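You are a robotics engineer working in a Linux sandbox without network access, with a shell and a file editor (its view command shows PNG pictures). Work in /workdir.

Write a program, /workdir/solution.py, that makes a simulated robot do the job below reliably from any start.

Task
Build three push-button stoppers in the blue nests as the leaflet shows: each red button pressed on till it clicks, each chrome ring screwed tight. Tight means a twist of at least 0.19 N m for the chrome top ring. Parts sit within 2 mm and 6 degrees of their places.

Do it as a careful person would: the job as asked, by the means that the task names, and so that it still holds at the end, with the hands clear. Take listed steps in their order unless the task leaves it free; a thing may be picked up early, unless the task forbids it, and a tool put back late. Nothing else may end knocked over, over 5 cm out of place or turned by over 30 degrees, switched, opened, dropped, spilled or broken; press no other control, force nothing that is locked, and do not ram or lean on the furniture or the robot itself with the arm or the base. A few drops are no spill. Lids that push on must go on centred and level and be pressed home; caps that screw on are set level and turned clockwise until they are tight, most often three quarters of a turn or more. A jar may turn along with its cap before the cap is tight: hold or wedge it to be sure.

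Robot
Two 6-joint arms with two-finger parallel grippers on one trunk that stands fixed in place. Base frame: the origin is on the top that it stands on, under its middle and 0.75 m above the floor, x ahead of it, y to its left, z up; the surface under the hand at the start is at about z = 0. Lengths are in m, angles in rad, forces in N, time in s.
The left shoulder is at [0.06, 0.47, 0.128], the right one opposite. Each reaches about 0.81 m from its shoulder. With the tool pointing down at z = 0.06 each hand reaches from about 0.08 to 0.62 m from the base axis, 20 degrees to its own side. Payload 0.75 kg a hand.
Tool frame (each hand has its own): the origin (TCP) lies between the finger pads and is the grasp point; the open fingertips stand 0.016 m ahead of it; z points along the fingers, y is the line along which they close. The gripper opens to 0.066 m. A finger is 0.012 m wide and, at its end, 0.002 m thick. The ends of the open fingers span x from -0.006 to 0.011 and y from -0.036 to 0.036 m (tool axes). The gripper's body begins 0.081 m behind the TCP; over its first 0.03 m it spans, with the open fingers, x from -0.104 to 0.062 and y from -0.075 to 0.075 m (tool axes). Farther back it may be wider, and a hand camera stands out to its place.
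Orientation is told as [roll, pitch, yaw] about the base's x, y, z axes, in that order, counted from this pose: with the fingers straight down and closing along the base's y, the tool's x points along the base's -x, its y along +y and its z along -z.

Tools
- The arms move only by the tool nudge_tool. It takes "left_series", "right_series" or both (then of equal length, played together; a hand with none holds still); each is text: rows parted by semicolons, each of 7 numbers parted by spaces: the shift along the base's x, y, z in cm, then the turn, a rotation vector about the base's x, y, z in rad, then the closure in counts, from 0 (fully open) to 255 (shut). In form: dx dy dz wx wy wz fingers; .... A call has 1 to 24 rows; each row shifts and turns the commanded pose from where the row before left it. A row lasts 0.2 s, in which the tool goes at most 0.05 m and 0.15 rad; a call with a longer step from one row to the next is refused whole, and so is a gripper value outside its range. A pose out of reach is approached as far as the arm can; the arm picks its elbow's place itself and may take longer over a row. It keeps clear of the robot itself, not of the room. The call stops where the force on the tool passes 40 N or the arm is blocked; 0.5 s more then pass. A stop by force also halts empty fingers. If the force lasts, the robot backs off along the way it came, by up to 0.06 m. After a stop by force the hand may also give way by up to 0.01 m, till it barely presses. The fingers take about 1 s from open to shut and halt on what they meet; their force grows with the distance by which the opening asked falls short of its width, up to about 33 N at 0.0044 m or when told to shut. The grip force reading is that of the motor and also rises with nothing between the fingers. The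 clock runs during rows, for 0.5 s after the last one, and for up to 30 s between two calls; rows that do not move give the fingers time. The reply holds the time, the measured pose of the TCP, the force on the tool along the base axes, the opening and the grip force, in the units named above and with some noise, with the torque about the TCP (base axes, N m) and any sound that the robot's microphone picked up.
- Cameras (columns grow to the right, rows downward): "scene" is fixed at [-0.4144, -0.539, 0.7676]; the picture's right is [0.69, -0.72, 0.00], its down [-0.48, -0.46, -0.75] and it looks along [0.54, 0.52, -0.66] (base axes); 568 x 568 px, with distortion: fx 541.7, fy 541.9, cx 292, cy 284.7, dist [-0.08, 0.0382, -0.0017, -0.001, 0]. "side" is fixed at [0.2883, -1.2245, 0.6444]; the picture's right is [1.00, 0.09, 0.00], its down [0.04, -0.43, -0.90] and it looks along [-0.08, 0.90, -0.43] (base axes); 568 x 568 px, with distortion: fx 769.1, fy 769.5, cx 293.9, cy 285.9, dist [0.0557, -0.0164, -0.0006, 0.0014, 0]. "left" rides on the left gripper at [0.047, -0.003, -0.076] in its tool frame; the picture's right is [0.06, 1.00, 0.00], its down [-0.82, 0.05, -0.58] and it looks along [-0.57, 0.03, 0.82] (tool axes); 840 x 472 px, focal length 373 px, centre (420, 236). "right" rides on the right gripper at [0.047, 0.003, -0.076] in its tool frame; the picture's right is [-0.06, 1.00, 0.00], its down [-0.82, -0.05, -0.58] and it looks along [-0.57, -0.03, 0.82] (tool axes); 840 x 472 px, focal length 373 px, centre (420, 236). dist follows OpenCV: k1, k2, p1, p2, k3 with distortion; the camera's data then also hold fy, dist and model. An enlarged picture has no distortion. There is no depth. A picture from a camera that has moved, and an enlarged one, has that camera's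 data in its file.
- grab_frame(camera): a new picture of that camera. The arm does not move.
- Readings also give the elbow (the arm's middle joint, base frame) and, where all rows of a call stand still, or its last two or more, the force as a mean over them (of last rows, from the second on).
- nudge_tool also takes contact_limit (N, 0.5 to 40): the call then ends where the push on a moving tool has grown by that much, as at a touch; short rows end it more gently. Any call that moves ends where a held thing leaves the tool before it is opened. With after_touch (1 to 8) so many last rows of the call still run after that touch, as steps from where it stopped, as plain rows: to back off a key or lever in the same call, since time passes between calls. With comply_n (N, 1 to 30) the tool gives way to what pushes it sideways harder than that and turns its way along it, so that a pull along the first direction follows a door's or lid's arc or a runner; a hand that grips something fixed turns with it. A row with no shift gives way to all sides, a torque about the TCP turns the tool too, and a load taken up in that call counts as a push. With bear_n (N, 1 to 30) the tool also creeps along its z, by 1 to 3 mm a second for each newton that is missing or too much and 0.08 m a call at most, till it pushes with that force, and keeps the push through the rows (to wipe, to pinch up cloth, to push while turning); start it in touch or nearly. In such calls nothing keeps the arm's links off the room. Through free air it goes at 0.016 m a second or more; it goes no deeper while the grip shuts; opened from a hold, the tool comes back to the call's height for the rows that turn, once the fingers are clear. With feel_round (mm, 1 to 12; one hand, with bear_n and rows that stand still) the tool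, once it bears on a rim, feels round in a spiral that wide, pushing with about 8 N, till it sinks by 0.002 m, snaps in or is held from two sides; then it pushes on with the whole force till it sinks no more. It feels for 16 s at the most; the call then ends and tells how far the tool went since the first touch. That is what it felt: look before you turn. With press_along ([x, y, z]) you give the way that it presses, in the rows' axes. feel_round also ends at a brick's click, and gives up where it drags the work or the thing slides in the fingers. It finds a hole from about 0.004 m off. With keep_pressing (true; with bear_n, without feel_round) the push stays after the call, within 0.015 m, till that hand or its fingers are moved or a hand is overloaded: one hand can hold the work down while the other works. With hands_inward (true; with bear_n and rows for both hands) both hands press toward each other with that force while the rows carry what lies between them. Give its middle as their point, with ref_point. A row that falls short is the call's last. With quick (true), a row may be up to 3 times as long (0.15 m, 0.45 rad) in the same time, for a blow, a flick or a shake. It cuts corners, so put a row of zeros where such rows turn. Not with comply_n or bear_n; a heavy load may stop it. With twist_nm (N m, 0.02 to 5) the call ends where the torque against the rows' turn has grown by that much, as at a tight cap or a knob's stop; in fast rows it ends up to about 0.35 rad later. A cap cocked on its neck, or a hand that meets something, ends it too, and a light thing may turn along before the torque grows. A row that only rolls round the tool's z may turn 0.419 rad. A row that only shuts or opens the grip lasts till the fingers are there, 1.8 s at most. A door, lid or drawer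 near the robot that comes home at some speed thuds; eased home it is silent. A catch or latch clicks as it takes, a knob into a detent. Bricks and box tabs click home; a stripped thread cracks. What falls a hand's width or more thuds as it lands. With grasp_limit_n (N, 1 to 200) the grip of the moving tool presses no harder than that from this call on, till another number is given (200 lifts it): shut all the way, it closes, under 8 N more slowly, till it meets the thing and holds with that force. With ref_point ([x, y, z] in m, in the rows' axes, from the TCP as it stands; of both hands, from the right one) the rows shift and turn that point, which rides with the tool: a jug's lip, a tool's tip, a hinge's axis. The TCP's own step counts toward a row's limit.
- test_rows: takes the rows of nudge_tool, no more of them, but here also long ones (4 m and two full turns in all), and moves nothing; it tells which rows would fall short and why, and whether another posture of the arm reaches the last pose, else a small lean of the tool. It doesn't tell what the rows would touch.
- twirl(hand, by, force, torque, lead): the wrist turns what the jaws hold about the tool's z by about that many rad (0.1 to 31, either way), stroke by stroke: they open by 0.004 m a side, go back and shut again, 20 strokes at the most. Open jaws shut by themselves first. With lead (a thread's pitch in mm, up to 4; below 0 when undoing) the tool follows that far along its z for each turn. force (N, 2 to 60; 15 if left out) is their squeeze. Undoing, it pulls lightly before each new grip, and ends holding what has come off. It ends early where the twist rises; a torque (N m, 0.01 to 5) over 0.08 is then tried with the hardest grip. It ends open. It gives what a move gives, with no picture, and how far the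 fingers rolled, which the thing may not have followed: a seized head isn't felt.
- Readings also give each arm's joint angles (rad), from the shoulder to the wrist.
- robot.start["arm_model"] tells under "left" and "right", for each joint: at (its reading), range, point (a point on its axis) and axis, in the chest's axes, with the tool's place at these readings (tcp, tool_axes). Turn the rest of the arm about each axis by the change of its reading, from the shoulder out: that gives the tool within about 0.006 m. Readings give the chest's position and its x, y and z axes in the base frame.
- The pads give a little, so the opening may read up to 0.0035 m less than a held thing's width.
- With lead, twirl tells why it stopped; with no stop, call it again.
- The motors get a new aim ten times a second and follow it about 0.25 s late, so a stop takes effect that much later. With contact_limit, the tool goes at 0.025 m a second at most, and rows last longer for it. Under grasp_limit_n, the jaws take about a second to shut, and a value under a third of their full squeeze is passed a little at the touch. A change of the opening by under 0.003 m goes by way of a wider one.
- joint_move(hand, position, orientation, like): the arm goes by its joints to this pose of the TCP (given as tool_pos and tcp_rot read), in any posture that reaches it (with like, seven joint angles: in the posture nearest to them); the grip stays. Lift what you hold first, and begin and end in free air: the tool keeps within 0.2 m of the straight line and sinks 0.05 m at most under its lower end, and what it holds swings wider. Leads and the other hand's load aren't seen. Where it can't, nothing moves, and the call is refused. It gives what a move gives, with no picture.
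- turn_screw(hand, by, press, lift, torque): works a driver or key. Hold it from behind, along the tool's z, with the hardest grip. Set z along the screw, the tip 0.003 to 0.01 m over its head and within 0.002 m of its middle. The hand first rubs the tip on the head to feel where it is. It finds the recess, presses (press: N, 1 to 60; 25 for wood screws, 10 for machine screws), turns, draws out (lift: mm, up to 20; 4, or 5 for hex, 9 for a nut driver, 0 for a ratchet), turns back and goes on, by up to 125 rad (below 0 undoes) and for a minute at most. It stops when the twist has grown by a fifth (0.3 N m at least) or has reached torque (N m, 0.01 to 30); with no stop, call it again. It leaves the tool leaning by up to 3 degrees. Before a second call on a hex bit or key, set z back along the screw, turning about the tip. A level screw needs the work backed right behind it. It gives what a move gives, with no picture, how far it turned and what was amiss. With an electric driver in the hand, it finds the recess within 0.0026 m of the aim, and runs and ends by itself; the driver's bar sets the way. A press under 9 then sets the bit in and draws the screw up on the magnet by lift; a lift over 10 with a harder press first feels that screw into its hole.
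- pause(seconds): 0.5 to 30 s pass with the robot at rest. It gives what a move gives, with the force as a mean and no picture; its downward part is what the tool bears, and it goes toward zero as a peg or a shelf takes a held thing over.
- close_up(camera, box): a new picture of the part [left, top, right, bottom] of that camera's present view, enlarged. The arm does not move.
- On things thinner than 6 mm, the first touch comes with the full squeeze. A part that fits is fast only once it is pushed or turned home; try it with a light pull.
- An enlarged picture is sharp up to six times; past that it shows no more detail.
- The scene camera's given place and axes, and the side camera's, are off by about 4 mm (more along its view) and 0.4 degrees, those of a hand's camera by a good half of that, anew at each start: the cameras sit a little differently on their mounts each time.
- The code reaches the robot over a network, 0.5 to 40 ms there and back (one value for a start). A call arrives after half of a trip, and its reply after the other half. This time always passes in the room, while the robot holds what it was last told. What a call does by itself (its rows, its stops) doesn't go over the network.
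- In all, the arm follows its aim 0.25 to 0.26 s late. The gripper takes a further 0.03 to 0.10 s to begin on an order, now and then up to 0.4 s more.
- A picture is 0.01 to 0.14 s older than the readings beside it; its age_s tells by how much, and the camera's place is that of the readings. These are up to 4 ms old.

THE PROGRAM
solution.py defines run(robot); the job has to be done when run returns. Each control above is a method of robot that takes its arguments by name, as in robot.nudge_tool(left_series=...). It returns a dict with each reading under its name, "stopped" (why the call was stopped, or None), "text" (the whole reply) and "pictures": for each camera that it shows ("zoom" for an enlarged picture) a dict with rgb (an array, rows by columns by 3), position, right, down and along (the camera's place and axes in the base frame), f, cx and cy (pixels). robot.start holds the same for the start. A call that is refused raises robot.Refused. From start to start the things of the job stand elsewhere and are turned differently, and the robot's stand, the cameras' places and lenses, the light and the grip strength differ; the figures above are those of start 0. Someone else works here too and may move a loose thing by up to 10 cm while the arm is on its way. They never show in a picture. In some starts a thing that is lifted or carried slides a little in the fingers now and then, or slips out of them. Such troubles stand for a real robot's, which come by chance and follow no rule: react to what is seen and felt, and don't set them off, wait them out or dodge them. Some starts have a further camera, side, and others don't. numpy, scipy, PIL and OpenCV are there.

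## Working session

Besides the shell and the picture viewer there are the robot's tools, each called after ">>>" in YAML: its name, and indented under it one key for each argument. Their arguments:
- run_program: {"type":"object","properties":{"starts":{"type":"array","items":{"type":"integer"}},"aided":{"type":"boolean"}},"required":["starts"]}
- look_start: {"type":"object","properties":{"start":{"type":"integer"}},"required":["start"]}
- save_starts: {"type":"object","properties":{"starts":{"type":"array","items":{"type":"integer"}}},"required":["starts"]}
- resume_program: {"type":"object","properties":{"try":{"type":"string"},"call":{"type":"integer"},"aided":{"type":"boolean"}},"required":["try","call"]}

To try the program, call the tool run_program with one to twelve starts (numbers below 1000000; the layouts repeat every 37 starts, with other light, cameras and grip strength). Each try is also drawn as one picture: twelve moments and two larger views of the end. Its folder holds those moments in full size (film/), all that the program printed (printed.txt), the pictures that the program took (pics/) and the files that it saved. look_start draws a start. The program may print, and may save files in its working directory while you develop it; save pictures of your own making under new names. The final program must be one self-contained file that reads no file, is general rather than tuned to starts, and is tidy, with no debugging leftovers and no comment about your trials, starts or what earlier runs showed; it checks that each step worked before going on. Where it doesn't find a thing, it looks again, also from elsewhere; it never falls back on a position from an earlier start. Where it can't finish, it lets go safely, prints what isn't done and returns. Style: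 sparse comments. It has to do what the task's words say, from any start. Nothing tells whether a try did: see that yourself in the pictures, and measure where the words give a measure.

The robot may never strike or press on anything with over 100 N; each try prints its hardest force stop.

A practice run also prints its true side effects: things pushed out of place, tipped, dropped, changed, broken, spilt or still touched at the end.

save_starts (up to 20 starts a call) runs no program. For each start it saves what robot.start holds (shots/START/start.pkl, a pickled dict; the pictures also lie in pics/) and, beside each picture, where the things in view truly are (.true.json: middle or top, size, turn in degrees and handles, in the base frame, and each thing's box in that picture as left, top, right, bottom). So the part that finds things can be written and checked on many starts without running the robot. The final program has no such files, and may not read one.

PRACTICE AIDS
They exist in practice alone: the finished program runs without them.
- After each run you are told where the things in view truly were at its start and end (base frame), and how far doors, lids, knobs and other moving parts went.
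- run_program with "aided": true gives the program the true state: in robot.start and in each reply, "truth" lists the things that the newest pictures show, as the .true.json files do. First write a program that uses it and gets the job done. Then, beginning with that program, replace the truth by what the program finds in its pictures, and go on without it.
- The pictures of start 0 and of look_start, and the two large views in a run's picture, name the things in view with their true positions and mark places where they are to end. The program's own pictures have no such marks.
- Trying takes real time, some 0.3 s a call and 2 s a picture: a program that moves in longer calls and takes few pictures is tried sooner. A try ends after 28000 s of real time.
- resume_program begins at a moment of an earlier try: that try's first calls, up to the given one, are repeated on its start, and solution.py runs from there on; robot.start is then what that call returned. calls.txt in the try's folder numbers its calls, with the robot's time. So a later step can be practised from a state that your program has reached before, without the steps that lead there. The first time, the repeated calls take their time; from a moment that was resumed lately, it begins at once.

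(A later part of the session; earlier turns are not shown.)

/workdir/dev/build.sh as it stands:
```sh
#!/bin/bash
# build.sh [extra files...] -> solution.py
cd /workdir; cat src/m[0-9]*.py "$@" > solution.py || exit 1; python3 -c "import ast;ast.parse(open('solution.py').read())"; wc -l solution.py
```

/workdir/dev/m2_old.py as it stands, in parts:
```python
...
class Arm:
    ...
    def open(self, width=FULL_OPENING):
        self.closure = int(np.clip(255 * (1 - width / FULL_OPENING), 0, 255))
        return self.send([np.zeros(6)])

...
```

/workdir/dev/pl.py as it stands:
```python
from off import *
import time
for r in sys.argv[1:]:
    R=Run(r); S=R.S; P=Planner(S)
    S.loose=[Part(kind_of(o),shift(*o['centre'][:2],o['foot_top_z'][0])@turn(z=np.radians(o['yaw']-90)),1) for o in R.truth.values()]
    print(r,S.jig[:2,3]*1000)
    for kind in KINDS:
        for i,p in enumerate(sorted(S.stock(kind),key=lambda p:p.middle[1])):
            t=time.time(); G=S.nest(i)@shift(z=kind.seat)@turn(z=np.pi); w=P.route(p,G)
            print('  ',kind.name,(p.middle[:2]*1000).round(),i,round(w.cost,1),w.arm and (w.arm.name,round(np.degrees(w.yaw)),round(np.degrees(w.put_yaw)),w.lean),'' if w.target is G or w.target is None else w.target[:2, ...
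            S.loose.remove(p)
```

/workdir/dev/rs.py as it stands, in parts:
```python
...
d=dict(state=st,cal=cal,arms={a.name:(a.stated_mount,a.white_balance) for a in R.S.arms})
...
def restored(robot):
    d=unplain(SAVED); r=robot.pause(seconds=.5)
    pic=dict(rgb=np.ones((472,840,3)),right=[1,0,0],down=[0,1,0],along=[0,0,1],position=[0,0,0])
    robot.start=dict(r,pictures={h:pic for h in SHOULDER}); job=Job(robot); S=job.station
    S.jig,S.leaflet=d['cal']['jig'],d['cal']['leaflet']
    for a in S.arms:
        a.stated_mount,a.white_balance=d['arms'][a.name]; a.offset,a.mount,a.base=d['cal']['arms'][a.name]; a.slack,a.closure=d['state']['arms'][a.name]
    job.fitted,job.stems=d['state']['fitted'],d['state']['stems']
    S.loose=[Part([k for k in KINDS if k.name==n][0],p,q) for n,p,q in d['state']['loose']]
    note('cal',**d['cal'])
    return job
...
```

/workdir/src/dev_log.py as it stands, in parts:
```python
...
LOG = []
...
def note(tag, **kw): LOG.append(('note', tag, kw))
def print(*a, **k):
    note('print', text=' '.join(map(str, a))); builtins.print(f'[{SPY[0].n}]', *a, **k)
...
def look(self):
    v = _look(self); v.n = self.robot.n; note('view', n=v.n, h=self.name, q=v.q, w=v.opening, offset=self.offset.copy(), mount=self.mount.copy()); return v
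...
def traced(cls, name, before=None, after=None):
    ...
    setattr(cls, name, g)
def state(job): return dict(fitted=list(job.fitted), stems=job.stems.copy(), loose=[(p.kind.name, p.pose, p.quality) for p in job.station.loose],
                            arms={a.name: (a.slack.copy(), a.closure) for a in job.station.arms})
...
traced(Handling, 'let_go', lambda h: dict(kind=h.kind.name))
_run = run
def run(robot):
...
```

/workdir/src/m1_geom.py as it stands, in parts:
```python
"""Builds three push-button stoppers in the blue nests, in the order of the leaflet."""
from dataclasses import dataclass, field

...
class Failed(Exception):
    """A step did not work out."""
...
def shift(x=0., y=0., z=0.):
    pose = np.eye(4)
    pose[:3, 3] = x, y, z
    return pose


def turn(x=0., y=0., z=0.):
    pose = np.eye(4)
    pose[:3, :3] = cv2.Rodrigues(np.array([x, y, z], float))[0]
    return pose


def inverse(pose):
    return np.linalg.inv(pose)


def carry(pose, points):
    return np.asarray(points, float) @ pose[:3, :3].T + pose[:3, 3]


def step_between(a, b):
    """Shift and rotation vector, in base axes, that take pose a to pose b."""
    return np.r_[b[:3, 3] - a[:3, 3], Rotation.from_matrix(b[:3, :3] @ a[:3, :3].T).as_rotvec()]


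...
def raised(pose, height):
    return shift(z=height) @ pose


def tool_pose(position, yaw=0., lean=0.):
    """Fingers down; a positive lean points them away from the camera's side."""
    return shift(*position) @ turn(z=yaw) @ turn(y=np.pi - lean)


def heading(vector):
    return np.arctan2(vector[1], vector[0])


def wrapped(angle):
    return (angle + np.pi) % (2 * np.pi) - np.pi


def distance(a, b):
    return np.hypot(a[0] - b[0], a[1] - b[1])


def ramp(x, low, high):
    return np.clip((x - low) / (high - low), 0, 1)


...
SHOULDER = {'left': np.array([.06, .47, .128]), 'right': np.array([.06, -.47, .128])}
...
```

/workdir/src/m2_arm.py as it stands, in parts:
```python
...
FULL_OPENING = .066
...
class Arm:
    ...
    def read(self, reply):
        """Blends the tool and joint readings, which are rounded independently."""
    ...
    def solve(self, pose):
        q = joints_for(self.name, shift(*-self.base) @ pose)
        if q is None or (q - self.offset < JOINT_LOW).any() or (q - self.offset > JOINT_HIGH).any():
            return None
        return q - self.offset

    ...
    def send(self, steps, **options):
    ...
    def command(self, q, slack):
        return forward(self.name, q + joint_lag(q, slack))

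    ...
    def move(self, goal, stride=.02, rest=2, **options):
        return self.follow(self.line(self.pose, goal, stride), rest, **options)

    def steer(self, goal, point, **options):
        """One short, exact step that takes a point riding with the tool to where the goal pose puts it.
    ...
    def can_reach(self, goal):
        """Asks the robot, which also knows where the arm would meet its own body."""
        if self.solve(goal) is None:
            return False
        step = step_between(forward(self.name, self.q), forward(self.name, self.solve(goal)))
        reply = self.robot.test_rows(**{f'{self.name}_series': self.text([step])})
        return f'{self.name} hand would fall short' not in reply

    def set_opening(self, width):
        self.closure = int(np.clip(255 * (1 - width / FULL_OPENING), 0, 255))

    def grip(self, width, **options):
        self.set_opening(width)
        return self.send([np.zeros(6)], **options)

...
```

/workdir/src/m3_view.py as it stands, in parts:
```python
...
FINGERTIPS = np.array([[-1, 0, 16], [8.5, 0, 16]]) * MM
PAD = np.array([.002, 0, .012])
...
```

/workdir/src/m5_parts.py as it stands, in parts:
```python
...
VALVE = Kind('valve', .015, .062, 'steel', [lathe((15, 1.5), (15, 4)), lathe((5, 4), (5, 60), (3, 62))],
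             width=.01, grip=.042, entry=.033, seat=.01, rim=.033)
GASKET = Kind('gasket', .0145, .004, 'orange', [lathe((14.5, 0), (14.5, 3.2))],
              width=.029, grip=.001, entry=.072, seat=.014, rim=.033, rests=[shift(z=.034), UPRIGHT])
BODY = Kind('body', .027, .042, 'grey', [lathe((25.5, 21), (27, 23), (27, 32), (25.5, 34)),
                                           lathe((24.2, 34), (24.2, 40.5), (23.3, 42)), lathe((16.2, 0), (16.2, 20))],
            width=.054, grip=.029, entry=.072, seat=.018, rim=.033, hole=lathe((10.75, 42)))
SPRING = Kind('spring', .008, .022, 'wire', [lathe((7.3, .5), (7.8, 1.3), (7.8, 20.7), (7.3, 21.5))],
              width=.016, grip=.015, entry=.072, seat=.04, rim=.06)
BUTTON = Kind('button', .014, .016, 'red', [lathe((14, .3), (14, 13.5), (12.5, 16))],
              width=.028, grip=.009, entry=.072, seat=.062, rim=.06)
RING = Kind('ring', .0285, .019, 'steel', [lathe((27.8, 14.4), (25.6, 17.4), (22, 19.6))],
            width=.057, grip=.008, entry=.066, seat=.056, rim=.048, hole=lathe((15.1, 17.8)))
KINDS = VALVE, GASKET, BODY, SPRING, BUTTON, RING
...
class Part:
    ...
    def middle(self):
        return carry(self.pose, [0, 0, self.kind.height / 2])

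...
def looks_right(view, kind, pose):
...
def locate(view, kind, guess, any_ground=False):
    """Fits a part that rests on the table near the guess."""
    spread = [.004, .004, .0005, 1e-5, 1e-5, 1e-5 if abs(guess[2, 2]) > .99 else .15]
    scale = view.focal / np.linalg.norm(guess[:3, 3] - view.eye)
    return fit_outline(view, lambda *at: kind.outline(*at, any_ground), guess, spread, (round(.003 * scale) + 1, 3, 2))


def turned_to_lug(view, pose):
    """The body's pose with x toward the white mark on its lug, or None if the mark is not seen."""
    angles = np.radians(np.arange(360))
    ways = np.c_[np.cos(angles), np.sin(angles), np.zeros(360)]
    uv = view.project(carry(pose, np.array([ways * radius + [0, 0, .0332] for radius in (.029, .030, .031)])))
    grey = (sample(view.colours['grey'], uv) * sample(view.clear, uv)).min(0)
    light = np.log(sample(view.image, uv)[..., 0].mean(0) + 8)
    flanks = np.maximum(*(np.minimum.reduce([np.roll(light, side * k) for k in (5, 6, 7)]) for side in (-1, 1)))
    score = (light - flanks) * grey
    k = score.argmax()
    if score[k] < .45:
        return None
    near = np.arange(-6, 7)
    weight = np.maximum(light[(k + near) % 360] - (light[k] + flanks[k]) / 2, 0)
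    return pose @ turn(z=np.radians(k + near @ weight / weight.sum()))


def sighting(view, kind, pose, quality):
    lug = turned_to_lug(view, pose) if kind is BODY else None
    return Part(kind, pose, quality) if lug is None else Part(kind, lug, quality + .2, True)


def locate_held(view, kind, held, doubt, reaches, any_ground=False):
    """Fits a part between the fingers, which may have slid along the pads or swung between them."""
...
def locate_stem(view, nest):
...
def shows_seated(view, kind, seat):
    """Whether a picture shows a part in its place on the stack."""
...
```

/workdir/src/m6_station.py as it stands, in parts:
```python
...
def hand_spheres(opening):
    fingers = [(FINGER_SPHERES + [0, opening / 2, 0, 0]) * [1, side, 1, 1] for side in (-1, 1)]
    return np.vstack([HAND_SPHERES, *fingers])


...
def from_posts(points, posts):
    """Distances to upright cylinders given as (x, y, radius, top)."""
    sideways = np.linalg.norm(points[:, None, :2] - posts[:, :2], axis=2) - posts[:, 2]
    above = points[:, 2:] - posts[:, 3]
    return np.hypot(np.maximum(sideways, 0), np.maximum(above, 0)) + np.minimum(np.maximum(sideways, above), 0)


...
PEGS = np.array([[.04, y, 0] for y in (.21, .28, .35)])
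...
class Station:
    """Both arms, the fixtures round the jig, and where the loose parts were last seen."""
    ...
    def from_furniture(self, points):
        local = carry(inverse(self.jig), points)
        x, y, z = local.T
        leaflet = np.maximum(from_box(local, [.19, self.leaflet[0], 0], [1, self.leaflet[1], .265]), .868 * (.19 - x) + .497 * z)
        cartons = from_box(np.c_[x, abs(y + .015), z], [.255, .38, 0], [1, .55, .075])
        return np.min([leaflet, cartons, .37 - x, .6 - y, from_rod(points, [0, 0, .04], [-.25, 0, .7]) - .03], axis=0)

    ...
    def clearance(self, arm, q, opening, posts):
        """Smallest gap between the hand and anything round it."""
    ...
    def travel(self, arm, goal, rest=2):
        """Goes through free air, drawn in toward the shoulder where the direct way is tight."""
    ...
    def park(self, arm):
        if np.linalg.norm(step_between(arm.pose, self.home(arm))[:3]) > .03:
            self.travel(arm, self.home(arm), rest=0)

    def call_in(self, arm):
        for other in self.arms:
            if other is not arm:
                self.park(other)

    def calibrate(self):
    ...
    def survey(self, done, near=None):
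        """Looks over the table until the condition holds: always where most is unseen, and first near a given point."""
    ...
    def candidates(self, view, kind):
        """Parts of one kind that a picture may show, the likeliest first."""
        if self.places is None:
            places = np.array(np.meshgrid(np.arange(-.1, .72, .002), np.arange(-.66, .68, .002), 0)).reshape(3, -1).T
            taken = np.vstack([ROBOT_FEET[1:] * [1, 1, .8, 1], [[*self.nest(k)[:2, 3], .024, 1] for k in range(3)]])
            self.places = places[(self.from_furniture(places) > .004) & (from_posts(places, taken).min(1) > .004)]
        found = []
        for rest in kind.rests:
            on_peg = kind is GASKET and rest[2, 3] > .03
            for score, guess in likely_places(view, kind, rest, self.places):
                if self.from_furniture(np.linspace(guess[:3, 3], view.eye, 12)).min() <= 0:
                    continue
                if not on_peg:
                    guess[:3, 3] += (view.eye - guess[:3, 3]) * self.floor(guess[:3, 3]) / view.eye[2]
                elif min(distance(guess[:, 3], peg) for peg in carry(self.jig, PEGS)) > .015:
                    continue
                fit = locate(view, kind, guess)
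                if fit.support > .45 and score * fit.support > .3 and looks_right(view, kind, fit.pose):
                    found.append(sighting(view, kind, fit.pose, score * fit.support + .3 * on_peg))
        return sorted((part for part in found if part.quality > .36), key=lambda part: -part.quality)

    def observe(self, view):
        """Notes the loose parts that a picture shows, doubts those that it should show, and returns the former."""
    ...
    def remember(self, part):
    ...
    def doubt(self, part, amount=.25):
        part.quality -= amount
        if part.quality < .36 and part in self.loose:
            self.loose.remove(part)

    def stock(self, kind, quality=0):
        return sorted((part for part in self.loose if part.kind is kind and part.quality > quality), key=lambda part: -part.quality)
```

View /workdir/v/m.png

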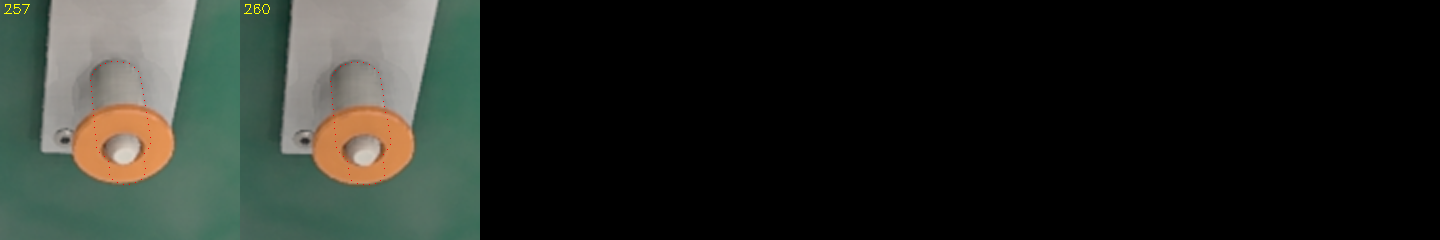

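```bash
cd /workdir; python3 - <<'E'
p='src/m6_station.py'; s=open(p).read()
s=s.replace("""            on_peg = kind is GASKET and rest[2, 3] > .03
""","")
s=s.replace("""                if not on_peg:
                    guess[:3, 3] += (view.eye - guess[:3, 3]) * self.floor(guess[:3, 3]) / view.eye[2]
                elif min(distance(guess[:, 3], peg) for peg in carry(self.jig, PEGS)) > .015:
                    continue
""","""                aloft = kind is GASKET and rest[2, 3] > .03
                on_peg = aloft and min(distance(guess[:, 3], peg) for peg in carry(self.jig, PEGS)) < .012
                if not aloft:
                    guess[:3, 3] += (view.eye - guess[:3, 3]) * self.floor(guess[:3, 3]) / view.eye[2]
""")
open(p,'w').write(s)
E
cat > src/m7_plan.py <<'E'


# ---------------------------------------------------------------- choosing grasps

YAWS = np.radians(np.arange(0, 360, 15))
CARRY_HEIGHT = .088
LEEWAY = .012


@dataclass
class Way:
    """How one hand takes a part (at a height over its foot, where it has a given width) and where it puts it."""
    cost: float = np.inf
    arm: Arm = None
    yaw: float = 0
    lean: float = 0
    grip: float = 0
    width: float = 0
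    put_yaw: float = 0
    target: np.ndarray = None


def standing(pose):
    return abs(pose[2, 2]) > .985


def yaws_across(pose):
    """Tool headings at which the fingers close across a part's axis."""
    return YAWS if standing(pose) else heading(pose[:, 2]) + np.array([0, np.pi])


def lowest_tip(tool):
    return carry(tool, FINGERTIPS)[:, 2].min()


def lowest_point(kind, pose):
    return carry(pose, np.vstack([*kind.pieces, [0, 0, 0]]))[:, 2].min()


def grasp_pose(part, way):
    pose = tool_pose(carry(part.pose, [0, 0, way.grip]), way.yaw, way.lean) @ shift(*-PAD)
    floor = lowest_point(part.kind, part.pose)
    if part.kind is BODY and way.grip > BODY.grip:
        floor += .034
    elif floor > .025:
        return pose
    return raised(pose, max(floor + .001 - lowest_tip(pose), 0))


def hover_pose(grasp):
    """Back along the fingers, so that the part stays in the middle of the picture."""
    return grasp @ shift(z=-min((.115 - grasp[2, 3]) / -grasp[2, 2], .12))


def carry_pose(tool, kind, held):
    return raised(tool, CARRY_HEIGHT - min(lowest_tip(tool), lowest_point(kind, tool @ held)))


def held_upright(kind, held):
    """Gaskets and springs are the same either way up."""
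    flip = kind in (GASKET, SPRING) and held[2, 2] > 0
    return held @ shift(z=kind.height) @ turn(y=np.pi) if flip else held


def put_pose(kind, held, target, yaw):
    """The tool pose that holds a part at the target; the lug of a standing body settles the heading."""
    tilt = np.arctan2(target[:2, 2] @ [np.cos(yaw), np.sin(yaw)], target[2, 2])
    pose = tool_pose([0, 0, 0], yaw, np.arctan2(-held[0, 2], -held[2, 2]) - tilt)
    if kind is BODY and standing(target):
        pose = turn(z=heading(target[:, 0]) - heading((pose @ held)[:, 0])) @ pose
    return shift(*target[:3, 3] - carry(pose, held[:3, 3])) @ pose


def stop_short(put, rim):
    return raised(put, max(rim + .002 - lowest_tip(put), 0))


class Planner:
    def __init__(self, station):
        self.station = station
        self.tried = []

    def strain(self, arm, low, high, opening, posts):
        """How awkward it is to work at a pose and to come to it from above."""
        q, above = arm.solve(low), [arm.solve(pose) for pose in high]
        if q is None or any(joints is None for joints in above):
            return np.inf
        gap = self.station.clearance(arm, q, opening, posts)
        if gap < .001 or any(self.station.clearance(arm, joints, opening, posts) < .006 for joints in above):
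            return np.inf
        stretch, spheres = min(joints[2] for joints in [q, *above]), hand_spheres(opening)
        from_shoulder = np.linalg.norm((carry(low, spheres[:, :3]) - SHOULDER[arm.name])[:, :2], axis=1) - spheres[:, 3]
        return (4 * ramp(stretch, 1.2, .5) + 3 * ramp(gap, .012, 0) + ramp(gap, .03, 0) + 2 * ramp(q[2], 2.5, 2.95)
                + 2 * ramp(abs(q[5]), 2.4, 2.9) + .15 * abs(q[5]) + 2 * ramp(q[4], .5, .1)
                + 3 * np.arccos(min(-low[2, 2], 1)) + 4 * ramp(from_shoulder.min(), .12, .08))

    def worn(self, part, way):
        """Extra cost of a way that is like one already tried at this place."""
        return sum(2 + 4 * (abs(wrapped(old.yaw - way.yaw)) + abs(old.lean - way.lean) < .3) for place, old in self.tried
                   if distance(place, part.middle) < .015 and old.arm is way.arm and abs(wrapped(old.yaw - way.yaw)) < .7)

    def grasps(self, part):
        kind, posts, found = part.kind, self.station.posts(part.middle), []
        upright = part.pose[2, 2] > .985
        for arm in self.station.arms:
            for lean in (0, .25, -.25, .5, -.5) if upright else (0, .3, -.3, .65, -.65, .8, -.8, .9, -.9):
                for yaw in yaws_across(part.pose):
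                    way = Way(0, arm, yaw, lean, kind.grip, kind.width)
                    if kind is SPRING and not standing(part.pose):
                        way.grip = kind.height / 2
                    if kind is BODY and upright:
                        lug = yaw - heading(part.pose[:, 0])
                        way.cost = abs(np.sin(lug)) + .5 * (np.cos(lug) > 0)
                        if abs(np.sin(lug)) > .8:
                            way.cost, way.grip, way.width = 4, .039, .048
                    grasp = grasp_pose(part, way)
                    held = held_upright(kind, inverse(grasp) @ part.pose)
                    above = [hover_pose(grasp), carry_pose(grasp, kind, held)]
                    way.cost += self.strain(arm, grasp, above, min(way.width + LEEWAY, FULL_OPENING), posts) + self.worn(part, way)
                    if way.cost < np.inf:
                        found.append((way, held))
        return sorted(found, key=lambda option: option[0].cost)

    def put(self, arm, kind, held, target, rim):
        """Cost and heading of the easiest way to set a held part down."""
        posts, best = self.station.posts(target[:3, 3]), (np.inf, 0)
        for yaw in [0] if kind is BODY and standing(target) else yaws_across(target):
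            pose = put_pose(kind, held, target, yaw)
            if pose[2, 2] < -.55:
                pose = stop_short(pose, rim)
                best = min(best, (self.strain(arm, pose, [carry_pose(pose, kind, held)], kind.width + .008, posts), yaw))
        return best

    def direct(self, kind, grasps, target, rim):
        best, puts = Way(), {}
        for way, held in grasps:
            if way.cost >= best.cost:
                break
            key = way.arm, *held[:3, 0 if kind is BODY else 2].round(2)
            if key not in puts:
                puts[key] = self.put(way.arm, kind, held, target, rim)
            cost, yaw = puts[key]
            if way.cost + cost < best.cost:
                best = replace(way, cost=way.cost + cost, put_yaw=yaw, target=target)
        return best

    def free_spots(self, part, goal):
        """Bare places on the mat, a few for each arm, from which the goal is easy to serve."""
        station = self.station
        cells, spots = station.cells, []
        room = np.minimum(from_posts(cells * [1, 1, 0], station.posts(part.middle)).min(1), station.from_furniture(cells) - .04)
        bare = [max(station.floor(cell + .04 * np.array([x, y, 0])) for x in (-1, 0, 1) for y in (-1, 0, 1)) == 0 for cell in cells]
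        cells, room = cells[bare & (room > .05) & (cells[:, 0] > .1)], room[bare & (room > .05) & (cells[:, 0] > .1)]
        reach = [np.linalg.norm(cells[:, :2] - point[:2], axis=1) for point in SHOULDER.values()]
        for bother in (np.maximum(*reach), abs(reach[0] - .38), abs(reach[1] - .38)):
            score = bother + .2 * np.linalg.norm(cells - goal[:3, 3], axis=1) - np.minimum(room, .09)
            for _ in range(2):
                spots.append(cells[score.argmin()] * [1, 1, 0])
                score[np.linalg.norm(cells - spots[-1], axis=1) < .08] += 1
        return spots

    def route(self, part, goal, stopovers=1):
        """The first leg of the easiest way to the goal, with the cost of the whole."""
        kind, grasps = part.kind, self.grasps(part)
        best = self.direct(kind, grasps, goal, kind.rim)
        if best.cost < 7 or not stopovers:
            return best
        for spot in self.free_spots(part, goal):
            for heading_there in np.pi + np.array([0, .8, -.8, 1.6, -1.6] if kind is BODY else [0]):
                target = shift(*spot) @ turn(z=heading_there)
                first = self.direct(kind, grasps, target, -.001)
                if first.cost + 1 < best.cost:
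                    part.pose, pose = target, part.pose
                    first.cost += self.route(part, goal, stopovers - 1).cost + 1
                    part.pose = pose
                    best = min(best, first, key=lambda way: way.cost)
                    break
        return best
E
sed -i 's/from dataclasses import dataclass, field/from dataclasses import dataclass, field, replace/' src/m1_geom.py
cat > src/m8_job.py <<'E'


# ---------------------------------------------------------------- handling one part

def lower(arm, pose, point, stride=.005):
    """Steers a point down in short steps and tells how far short it ended; where it is held up, it eases off."""
    start, end, pushed = carry(arm.pose, point)[2], carry(pose, point)[2], 0
    aims = list(np.linspace(start, end, int(abs(start - end) / stride) + 2)[1:])
    while aims:
        if arm.steer(raised(pose, aims[0] - end), point)['stopped']:
            raise Failed(f'the {arm.name} hand was stopped')
        short = carry(arm.pose, point)[2] - aims[0]
        if short < .0022:
            aims, pushed = aims[1:], 0
            continue
        pushed += short
        if pushed > .009 or pushed > .004 and arm.force[2] > 7:
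            arm.send([np.r_[0, 0, pushed, 0, 0, 0]])
            return aims[0] + short - end
    return carry(arm.pose, point)[2] - end


def line_up(arm, pose, point):
    """Steers till the point is over its place, sinking the last bit as it does so."""
    for height in (.006, .003, .0015, .0005, 0, 0, 0):
        arm.steer(raised(pose, height), point)
        if height < .002 and distance(carry(arm.pose, point), carry(pose, point)) < .0007:
            return


def withdraw(arm, opening):
    arm.grip(opening)
    arm.move(raised(arm.pose, max(.08 - lowest_tip(arm.pose), .01)), .007, rest=0)
    arm.set_opening(FULL_OPENING)
    arm.move(hover_pose(arm.pose))


class Handling:
    """Takes a part with one hand and keeps track of how it sits between the fingers."""

    def __init__(self, station, part, way):
        self.station, self.part, self.way = station, part, way
        self.arm, self.kind, self.held, self.anchor = way.arm, part.kind, None, None

    @property
    def foot(self):
        return self.held[:3, 3]

    def holding(self):
        return self.held is not None and self.arm.width > .003

    def sight(self):
        """Measures the part afresh; one that is hard to tell from its background is sought where it was."""
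        station, part, kind = self.station, self.part, self.kind
        view, before, quality = self.arm.look(), part.pose, part.quality
        if part not in station.observe(view):
            fit = locate(view, kind, before, any_ground=True)
            if fit.support < .5 or not looks_right(view, kind, fit.pose):
                station.doubt(part, .4)
                raise Failed(f'a {kind.name} is not where it was')
            if part not in station.loose:
                station.loose.append(part)
            station.remember(sighting(view, kind, fit.pose, quality - .2))
        change = abs(step_between(before, part.pose))
        if part.kind is not kind or change[:3].max() > .012 or change[3:].max() > .15 or kind is BODY and not part.lug_seen:
            raise Failed(f'a {kind.name} does not lie as expected')

    def pick(self):
        station, part, way, arm, kind = self.station, self.part, self.way, self.arm, self.kind
        station.call_in(arm)
        arm.set_opening(way.width + .03)
        station.travel(arm, hover_pose(grasp_pose(part, way)))
        self.sight()
        grasp, opening = grasp_pose(part, way), min(way.width + LEEWAY, FULL_OPENING)
        if not arm.can_reach(grasp) or station.clearance(arm, arm.solve(grasp), opening, station.posts(part.middle)) < -.002:
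            raise Failed(f'a {kind.name} cannot be taken that way')
        back = (part.top + .006 - lowest_tip(grasp)) / -grasp[2, 2]
        if station.clearance(arm, arm.solve(grasp @ shift(z=-back)), arm.width, station.posts(part.middle)) < .004:
            arm.grip(opening)
        arm.move(grasp @ shift(z=-back - .004))
        self.sight()
        grasp = grasp_pose(part, way)
        arm.set_opening(opening)
        arm.steer(grasp @ shift(z=-back), PAD)
        if back > .025:
            arm.steer(grasp @ shift(z=-back / 2), PAD)
        arm.steer(grasp @ shift(z=-.005), PAD)
        if lower(arm, grasp, PAD) > .003:
            raise Failed(f'the fingers met something beside a {kind.name}')
        arm.grip(0)
        if abs(arm.width + .001 - way.width) > .0035:
            raise Failed(f'a {kind.name} was not gripped well')
        self.held = held_upright(kind, inverse(arm.pose) @ part.pose)
        self.held[1, 3] -= carry(self.held, [0, 0, way.grip])[1]
        self.anchor = self.held
        station.loose.remove(part)
        self.check_hold()
        start = arm.pose
        for height in (.004, .010):
            arm.steer(raised(start, height), PAD)
        arm.move(carry_pose(start, kind, self.held), .012)
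        self.check_hold()

    def check_hold(self):
        """Measures where the part now sits, and tells whether it has slid.

        One picture tells little about range, so that is kept from the last grip or slide."""
        if not self.holding():
            raise Failed(f'a {self.kind.name} slipped out of the fingers')
        view, kind, before = self.arm.look(), self.kind, self.held
        near = locate_held(view, kind, self.anchor, .001, (5, 3, 2), any_ground=True)
        far = locate_held(view, kind, before, .004, (24, 14, 8, 4, 2, 2))
        fit = far if far.edges > 1.2 * near.edges + 4 else near
        if fit.support > .4:
            was, now = (carry(pose, [0, 0, kind.height / 2]) - view.eye for pose in (view.tool @ self.anchor, fit.pose))
            slid = fit is far or np.linalg.norm(np.cross(was, now)) / np.linalg.norm(now) > .0008
            if slid and before is not self.anchor:
                fit = locate_held(view, kind, inverse(view.tool) @ fit.pose, .003, (3, 2), any_ground=True)
            pose = turned_to_lug(view, fit.pose) if kind is BODY else None
            self.held = inverse(view.tool) @ (fit.pose if pose is None else pose)
            if slid or before is self.anchor:
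                self.anchor = self.held.copy()
        change = abs(step_between(before, self.held))
        return change[:3].max() > .001 or change[3:].max() > .04

    def let_go(self):
        self.held = None
        withdraw(self.arm, self.way.width + .008)

    def aim(self, target):
        return put_pose(self.kind, self.held, target, self.way.put_yaw)

    def bring(self, target, height):
        """Carries the part over the target and lines it up with its foot at the given height."""
        self.station.travel(self.arm, carry_pose(self.aim(target), self.kind, self.held))
        self.check_hold()
        for _ in range(3):
            line_up(self.arm, raised(self.aim(target), height - target[2, 3]), self.foot)
            if not self.check_hold():
                break

    def set_down(self, target):
        self.bring(target, target[2, 3] + .012)
        lower(self.arm, stop_short(raised(self.aim(target), -.001), -.001), self.foot)
        self.part.pose = target
        self.station.loose.append(self.part)
        self.let_go()

    def insert(self, seat):
        """Where the part is held up, it is tried a little off along the line of sight, or with the lug turned."""
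        arm, kind, target = self.arm, self.kind, seat
        for search in (1, -1, 2, -2, 0):
            self.bring(target, kind.entry + .003)
            put = stop_short(raised(self.aim(target), -.002), kind.rim)
            arm.sounds = ''
            short = lower(arm, put, self.foot)
            if self.press() if kind is BUTTON and short < .009 else short < .005:
                return self.let_go()
            arm.move(carry_pose(arm.pose, kind, self.held), .006)
            if self.check_hold():
                target = seat
            elif kind is BODY and short < .014:
                target = seat @ turn(z=.1 * search)
            else:
                target = shift(*carry(turn(z=heading(arm.pose[:, 0])), [.0014 * search, 0, 0])) @ seat
        raise Failed(f'a {kind.name} does not go in')

    def press(self):
        arm, pushed = self.arm, 0
        while 'snap' not in arm.sounds and pushed < .018 and self.holding():
            arm.send([np.r_[0, 0, -.002, 0, 0, 0], np.zeros(6)])
            pushed += .002
        if pushed:
            arm.send([np.r_[0, 0, pushed, 0, 0, 0]])
        return 'snap' in arm.sounds


# ---------------------------------------------------------------- the job

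TIGHT = .38


class Job:
    def __init__(self, robot):
        self.station = Station(robot)
        self.planner = Planner(self.station)
        self.fitted, self.tight = self.station.fitted, [False] * 3
        self.stems = np.zeros((3, 3))
        self.trouble_spot = None

    def seat(self, kind, index):
        guide = .5 if kind in (BODY, RING) else 1
        return shift(*self.stems[index] * guide) @ self.station.nest(index) @ shift(z=kind.seat) @ turn(z=np.pi)

    def inspect(self, view, kind, index):
        nest = self.station.nest(index)
        if kind in (VALVE, GASKET, BODY, SPRING):
            stem = locate_stem(view, nest)
            if stem.support > .7 and distance(stem.pose[:, 3], nest[:, 3]) < .003:
                self.stems[index, :2] = (stem.pose - nest)[:2, 3]
        return shows_seated(view, kind, self.seat(kind, index))

    def easiest(self, poses, extra=lambda arm, pose: 0):
        """The arm and pose, of those given, that strain least."""
        options = [(self.planner.strain(arm, pose, [], FULL_OPENING, self.station.posts(pose[:3, 3])), arm, pose)
                   for arm in self.station.arms for pose in poses]
        options = [(cost + extra(arm, pose), arm, pose) for cost, arm, pose in options if cost < np.inf]
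        if not options:
            raise Failed('a nest is out of reach')
        return min(options, key=lambda option: option[0])[1:]

    def view_nest(self, index):
        """Looks into a nest from the side of its pins."""
        point = carry(self.station.nest(index), [-.005, 0, .125])
        arm, pose = self.easiest([tool_pose(point, yaw) for yaw in (0, .3, -.3, .6, -.6)])
        self.station.call_in(arm)
        self.station.travel(arm, pose)
        return arm.look()

    def screw(self, index):
        """One stroke of the wrist on a ring; tells how far it turned and whether the twist rose to tight."""
        station, point = self.station, carry(self.seat(RING, index), [0, 0, .018])
        arm, pose = self.easiest([tool_pose(point, yaw) for yaw in YAWS], lambda arm, pose: 9 * abs(arm.solve(pose)[5] + 2.5))
        station.call_in(arm)
        station.travel(arm, raised(pose, .03))
        try:
            line_up(arm, raised(pose, .016), np.zeros(3))
            short = lower(arm, pose, np.zeros(3))
            if short < .004:
                arm.grip(0)
            if abs(arm.width + .001 - RING.width) > .003:
                raise Failed('a ring was not gripped for turning')
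            first = arm.q[5]
            while arm.q[5] < 2.55 and arm.twist < TIGHT:
                roll = arm.command(arm.q, arm.slack)[:3, 2] * np.clip(TIGHT + .07 - arm.twist, .1, .3)
                before = arm.q[5]
                if arm.send([np.r_[0, 0, 0, roll], np.zeros(6), np.zeros(6)], bear_n=2)['stopped'] or arm.q[5] < before + .02:
                    break
            return arm.q[5] - first, arm.twist >= TIGHT
        finally:
            withdraw(arm, FULL_OPENING)

    def tighten(self, index):
        turned = 0
        for _ in range(6):
            try:
                angle, tight = self.screw(index)
            except Failed as trouble:
                print(trouble)
                continue
            turned += angle
            if tight:
                return turned > 2 * np.pi
        return False

    def choose(self, kind, count):
        """The next part of a kind: the rightmost of the surest, as the nests are filled from the right."""
        station = self.station
        for quality in (.55, .45):
            if not station.stock(kind, quality):
                station.survey(lambda: station.stock(kind, .55), self.trouble_spot)
        parts = (station.stock(kind, .55) or station.stock(kind))[:count]
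        return min(parts, key=lambda part: part.middle[1], default=None)

    def fit(self, part, index):
        kind, goal = part.kind, self.seat(part.kind, index)
        way = self.planner.route(part, goal)
        if way.arm is None:
            self.station.doubt(part, .4)
            raise Failed(f'a {kind.name} is out of reach')
        handling, place = Handling(self.station, part, way), part.middle
        try:
            handling.pick()
            if way.target is not goal:
                return handling.set_down(way.target)
            handling.insert(goal)
        except Failed:
            self.planner.tried.append((place, way))
            self.trouble_spot = way.arm.pose[:3, 3]
            self.recover(handling)
            raise
        if not self.inspect(way.arm.look(), kind, index) and not self.inspect(self.view_nest(index), kind, index):
            self.trouble_spot = goal[:3, 3]
            raise Failed(f'a {kind.name} is not seen in its place')
        self.count(index)

    def count(self, index):
        self.fitted[index] += 1
        if self.fitted[index] == len(KINDS):
            self.tight[index] = self.tighten(index)

    def recover(self, handling):
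        arm, kind = handling.arm, handling.kind
        if handling.holding():
            arm.move(carry_pose(arm.pose, kind, handling.held), .008)
            targets = [shift(*spot) @ turn(z=np.pi) for spot in self.planner.free_spots(handling.part, arm.pose)]
            puts = [self.planner.put(arm, kind, handling.held, target, -.001) for target in targets]
            best = np.argmin([cost for cost, _ in puts])
            handling.way.put_yaw = puts[best][1]
            return handling.set_down(targets[best])
        if arm.pose[2, 3] < .11:
            arm.grip(max(handling.way.width + .008, arm.width))
            arm.move(hover_pose(arm.pose), .008)
        arm.grip(FULL_OPENING)
        self.station.observe(arm.look())
        if handling.held is not None:
            for index, count in enumerate(self.fitted):
                near = distance(self.station.nest(index)[:, 3], self.trouble_spot) < .08
                if near and count == KINDS.index(kind) and self.inspect(self.view_nest(index), kind, index):
                    self.count(index)

    def build(self):
        station = self.station
        station.calibrate()
        station.survey(lambda: all(len(station.stock(kind, .55)) >= 3 for kind in KINDS))
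        for level, kind in enumerate(KINDS):
            for _ in range(20):
                nests = [index for index in range(3) if self.fitted[index] == level]
                part = self.choose(kind, len(nests)) if nests else None
                if part is None:
                    break
                try:
                    self.fit(part, nests[0])
                except Failed as trouble:
                    print(trouble)

    def finish(self):
        for arm in self.station.arms:
            arm.grip(FULL_OPENING)
            self.station.park(arm)
        for index, count in enumerate(self.fitted):
            if count < len(KINDS):
                print(f'Not done: stopper {index + 1} lacks its', ', '.join(kind.name for kind in KINDS[count:]))
            elif not self.tight[index]:
                print(f'Not done: the ring of stopper {index + 1} is not screwed down tight')


def run(robot):
    job = Job(robot)
    try:
        job.build()
    except (Failed, robot.Refused) as trouble:
        print(f'Giving up: {trouble}')
    job.finish()
E
python3 - <<'E'
p='/workdir/src/dev_log.py'; s=open(p).read()
a=s.index("def state(job)"); b=s.index("_run = run")
s=s[:a]+'''def state(job): return dict(fitted=list(job.fitted), stems=job.stems.copy(), loose=[(p.kind.name, p.pose, p.quality, p.lug_seen) for p in job.station.loose],
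                            arms={a.name: (a.slack.copy(), a.closure) for a in job.station.arms})
traced(Job, 'fit', lambda j, part, index: dict(kind=part.kind.name, at=part.middle, index=index, quality=part.quality, state=state(j)))
traced(Job, 'tighten', lambda j, index: dict(index=index, state=state(j)), lambda j, r, index: dict(ok=r))
traced(Job, 'screw', None, lambda j, r, index: dict(angle=r[0], tight=r[1], twists=np.array([l[2][h + '_ft_torque'][2] * 1e-3 for l in LOG[-9:] if l[0] == 'nudge_tool' and 'bear_n' in l[1] for h in SHOULDER if h + '_series' in l[1]])))
traced(Job, 'inspect', None, lambda j, r, view, kind, index: dict(kind=kind.name, index=index, ok=r, stem=j.stems[index].copy()))
traced(Job, 'recover', lambda j, h: dict(kind=h.kind.name))
traced(Station, 'survey', lambda s, *a, **k: {}, lambda s, r, *a, **k: dict(ok=r))
traced(Handling, 'pick', lambda h: dict(kind=h.kind.name, arm=h.arm.name, yaw=h.way.yaw, lean=h.way.lean, put_yaw=h.way.put_yaw, cost=h.way.cost, grip=h.way.grip, target=h.way.target[:3, 3]))
_sight = Handling.sight
def sight(h):
    ok = False
    try: r = _sight(h); ok = True; return r
    finally: note('sight>', ok=ok, pose=h.part.pose, kind=h.kind.name)
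Handling.sight = sight
_check = Handling.check_hold
def check_hold(h):
    before = h.held; r = _check(h); note('hold', kind=h.kind.name, before=before, held=h.held, slid=r, d=step_between(before, h.held)); return r
Handling.check_hold = check_hold
_lower = lower
def lower(arm, pose, point, *a, **k):
    r = _lower(arm, pose, point, *a, **k); note('descend>', short=r, z=carry(arm.pose, point)[2], miss=carry(arm.pose, point) - carry(pose, point)); return r
_line_up = line_up
def line_up(arm, pose, point):
    _line_up(arm, pose, point); note('line_up>', miss=carry(arm.pose, point) - carry(pose, point), tilt=step_between(pose, arm.pose)[3:])
traced(Handling, 'press', None, lambda h, r, *a: dict(ok=r, z=carry(h.arm.pose, h.foot)[2]))
traced(Handling, 'let_go', lambda h: dict(kind=h.kind.name))
'''+s[b:]
open(p,'w').write(s)
p='/workdir/dev/rs.py'; s=open(p).read()
s=s.replace("job.fitted,job.stems=d['state']['fitted'],d['state']['stems']","job.fitted[:],job.stems=d['state']['fitted'],d['state']['stems']").replace("[0],p,q) for n,p,q in","[0],*x) for n,*x in")
open(p,'w').write(s)
E
cd dev; sed -i 's/turn(z=np.radians(o\[.yaw.\]-90)),1)/turn(z=np.radians(o["yaw"]-90)),1,True)/' pl.py; python3 pl.py 012_start18 012_start41 | cut -c1-110
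```

```text
012_start18 [328.3  15. ]
   valve [435. 384.] 0 3.9 ('left', 15, 300, 0.5)  0.3
   valve [500. 469.] 1 2.0 ('left', 0, 180, 0)  0.4
   valve [218. 474.] 2 2.0 ('left', 15, 0, -0.25)  0.3
   gasket [365. 230.] 0 5.3 ('left', 210, 165, -0.5)  0.3
   gasket [365. 300.] 1 1.5 ('left', 300, 180, 0)  0.4
   gasket [365. 370.] 2 0.5 ('left', 345, 0, 0)  0.3
   body [408.  52.] 0 6.0 ('left', 330, 0, 0.5)  0.3
   body [190. 100.] 1 1.9 ('left', 330, 0, 0)  0.4
   body [437. 212.] 2 0.4 ('left', 330, 0, 0)  0.3
   spring [ 280. -297.] 0 0.2 ('right', 30, 0, 0)  0.2
   spring [ 164. -237.] 1 2.1 ('right', 120, 60, 0.25)  0.3
   spring [ 364. -139.] 2 4.6 ('right', 75, 60, 0.5)  0.3
   button [ 304. -421.] 0 0.2 ('right', 15, 0, 0)  0.2
   button [ 432. -217.] 1 1.8 ('right', 30, 60, 0.25)  0.3
   ring [ 507. -371.] 0 0.2 ('right', 15, 0, 0)  0.2
   ring [ 436. -129.] 1 2.1 ('right', 45, 60, 0.25)  0.3
012_start41 [327.8  69.7]
   valve [430. 281.] 0 2.6 ('left', 345, 300, 0.25)  0.3
   valve [428. 376.] 1 0.4 ('left', 345, 0, 0)  0.2
   valve [323. 545.] 2 0.4 ('left', 15, 0, 0)  0.2
   gasket [365. 280.] 0 2.8 ('left', 315, 165, -0.25)  0.3
   gasket [365. 350.] 1 0.5 ('left', 315, 0, 0)  0.3
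   gasket [365. 420.] 2 0.5 ('left', 330, 0, 0)  0.2
   body [190.  83.] 0 3.5 ('left', 15, 0, 0.25)  0.4
   body [234. 250.] 1 0.7 ('left', 180, 0, 0)  0.2
   body [440. 531.] 2 0.5 ('left', 345, 0, 0)  0.2
   spring [ 426. -375.] 0 1.4 ('right', 15, 180, 0)  0.3
   spring [ 573. -215.] 1 inf None  0.3
   spring [193. -61.] 2 1.7 ('left', 285, 0, 0.25)  0.4
   button [ 292. -142.] 0 1.2 ('right', 45, 0, 0)  0.4
   button [470.  -7.] 1 3.7 ('right', 45, 60, 0.5)  0.2
   ring [ 140. -343.] 0 2.9 ('right', 90, 180, -0.25)  0.2
   ring [ 208. -155.] 1 3.8 ('right', 105, 45, 0.5)  0.4
```

```bash
cd /workdir; python3 - <<'E'
p='src/m5_parts.py'; s=open(p).read()
s=s.replace("def turned_to_lug(view, pose):","def turned_to_lug(view, pose, within=np.pi):")
s=s.replace("    score = (light - flanks) * grey\n","    score = (light - flanks) * grey * (abs(wrapped(angles)) <= within)\n")
open(p,'w').write(s)
p='src/m7_plan.py'; s=open(p).read()
s=s.replace("""                best = min(best, (self.strain(arm, pose, [carry_pose(pose, kind, held)], kind.width + .008, posts), yaw))
""","""                above = [carry_pose(pose, kind, held), hover_pose(pose)]
                best = min(best, (self.strain(arm, pose, above, kind.width + .008, posts), yaw))
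""")
open(p,'w').write(s)
p='src/m8_job.py'; s=open(p).read()
s=s.replace("turned_to_lug(view, fit.pose) if kind is BODY","turned_to_lug(view, fit.pose, .45) if kind is BODY")
s=s.replace("""            self.trouble_spot = goal[:3, 3]
            raise Failed(f'a {kind.name} is not seen in its place')
""","""            print(f'a {kind.name} is not seen in its place')
""")
a=s.index("        if handling.holding():\n            arm.move(carry"); b=s.index("        if arm.pose[2, 3] < .11:")
s=s[:a]+"""        arm.send([np.zeros(6)] * 4)
        if handling.holding():
            targets = [shift(*spot) @ turn(z=np.pi) for spot in self.planner.free_spots(handling.part, arm.pose)]
            puts = [(*self.planner.put(arm, kind, handling.held, target, -.001), target) for target in targets]
            for _, handling.way.put_yaw, target in sorted(puts, key=lambda put: put[0]):
                try:
                    if handling.holding():
                        arm.move(carry_pose(arm.pose, kind, handling.held), .008)
                        return handling.set_down(target)
                except Failed as trouble:
                    print(trouble)
"""+s[b:]
open(p,'w').write(s)
E
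cd dev; sed -i 's/P=Planner(S)/P=Planner(S); S.leaflet=(-.22,.22)/' pl.py; python3 pl.py 012_start41 012_start12 012_start51| grep -c inf;  python3 pl.py 012_start41 | grep spring; cd ..; dev/build.sh src/dev_log.py; python3 -m pyflakes solution.py 2>/dev/null | head
```

```text
1
   spring [ 426. -375.] 0 1.4 ('right', 15, 180, 0)  0.4
   spring [ 573. -215.] 1 3.4 ('right', 30, 60, 0.5)  0.2
   spring [193. -61.] 2 1.7 ('left', 285, 0, 0.25)  0.6
1599 solution.py
```

```bash
cd /workdir/dev; python3 pl.py 012_start12 012_start51| grep "inf\|start"
```

```text
012_start12 [322.3  20.8]
   ring [ 574. -161.] 0 inf None  0.4
012_start51 [271.4  71.7]
```

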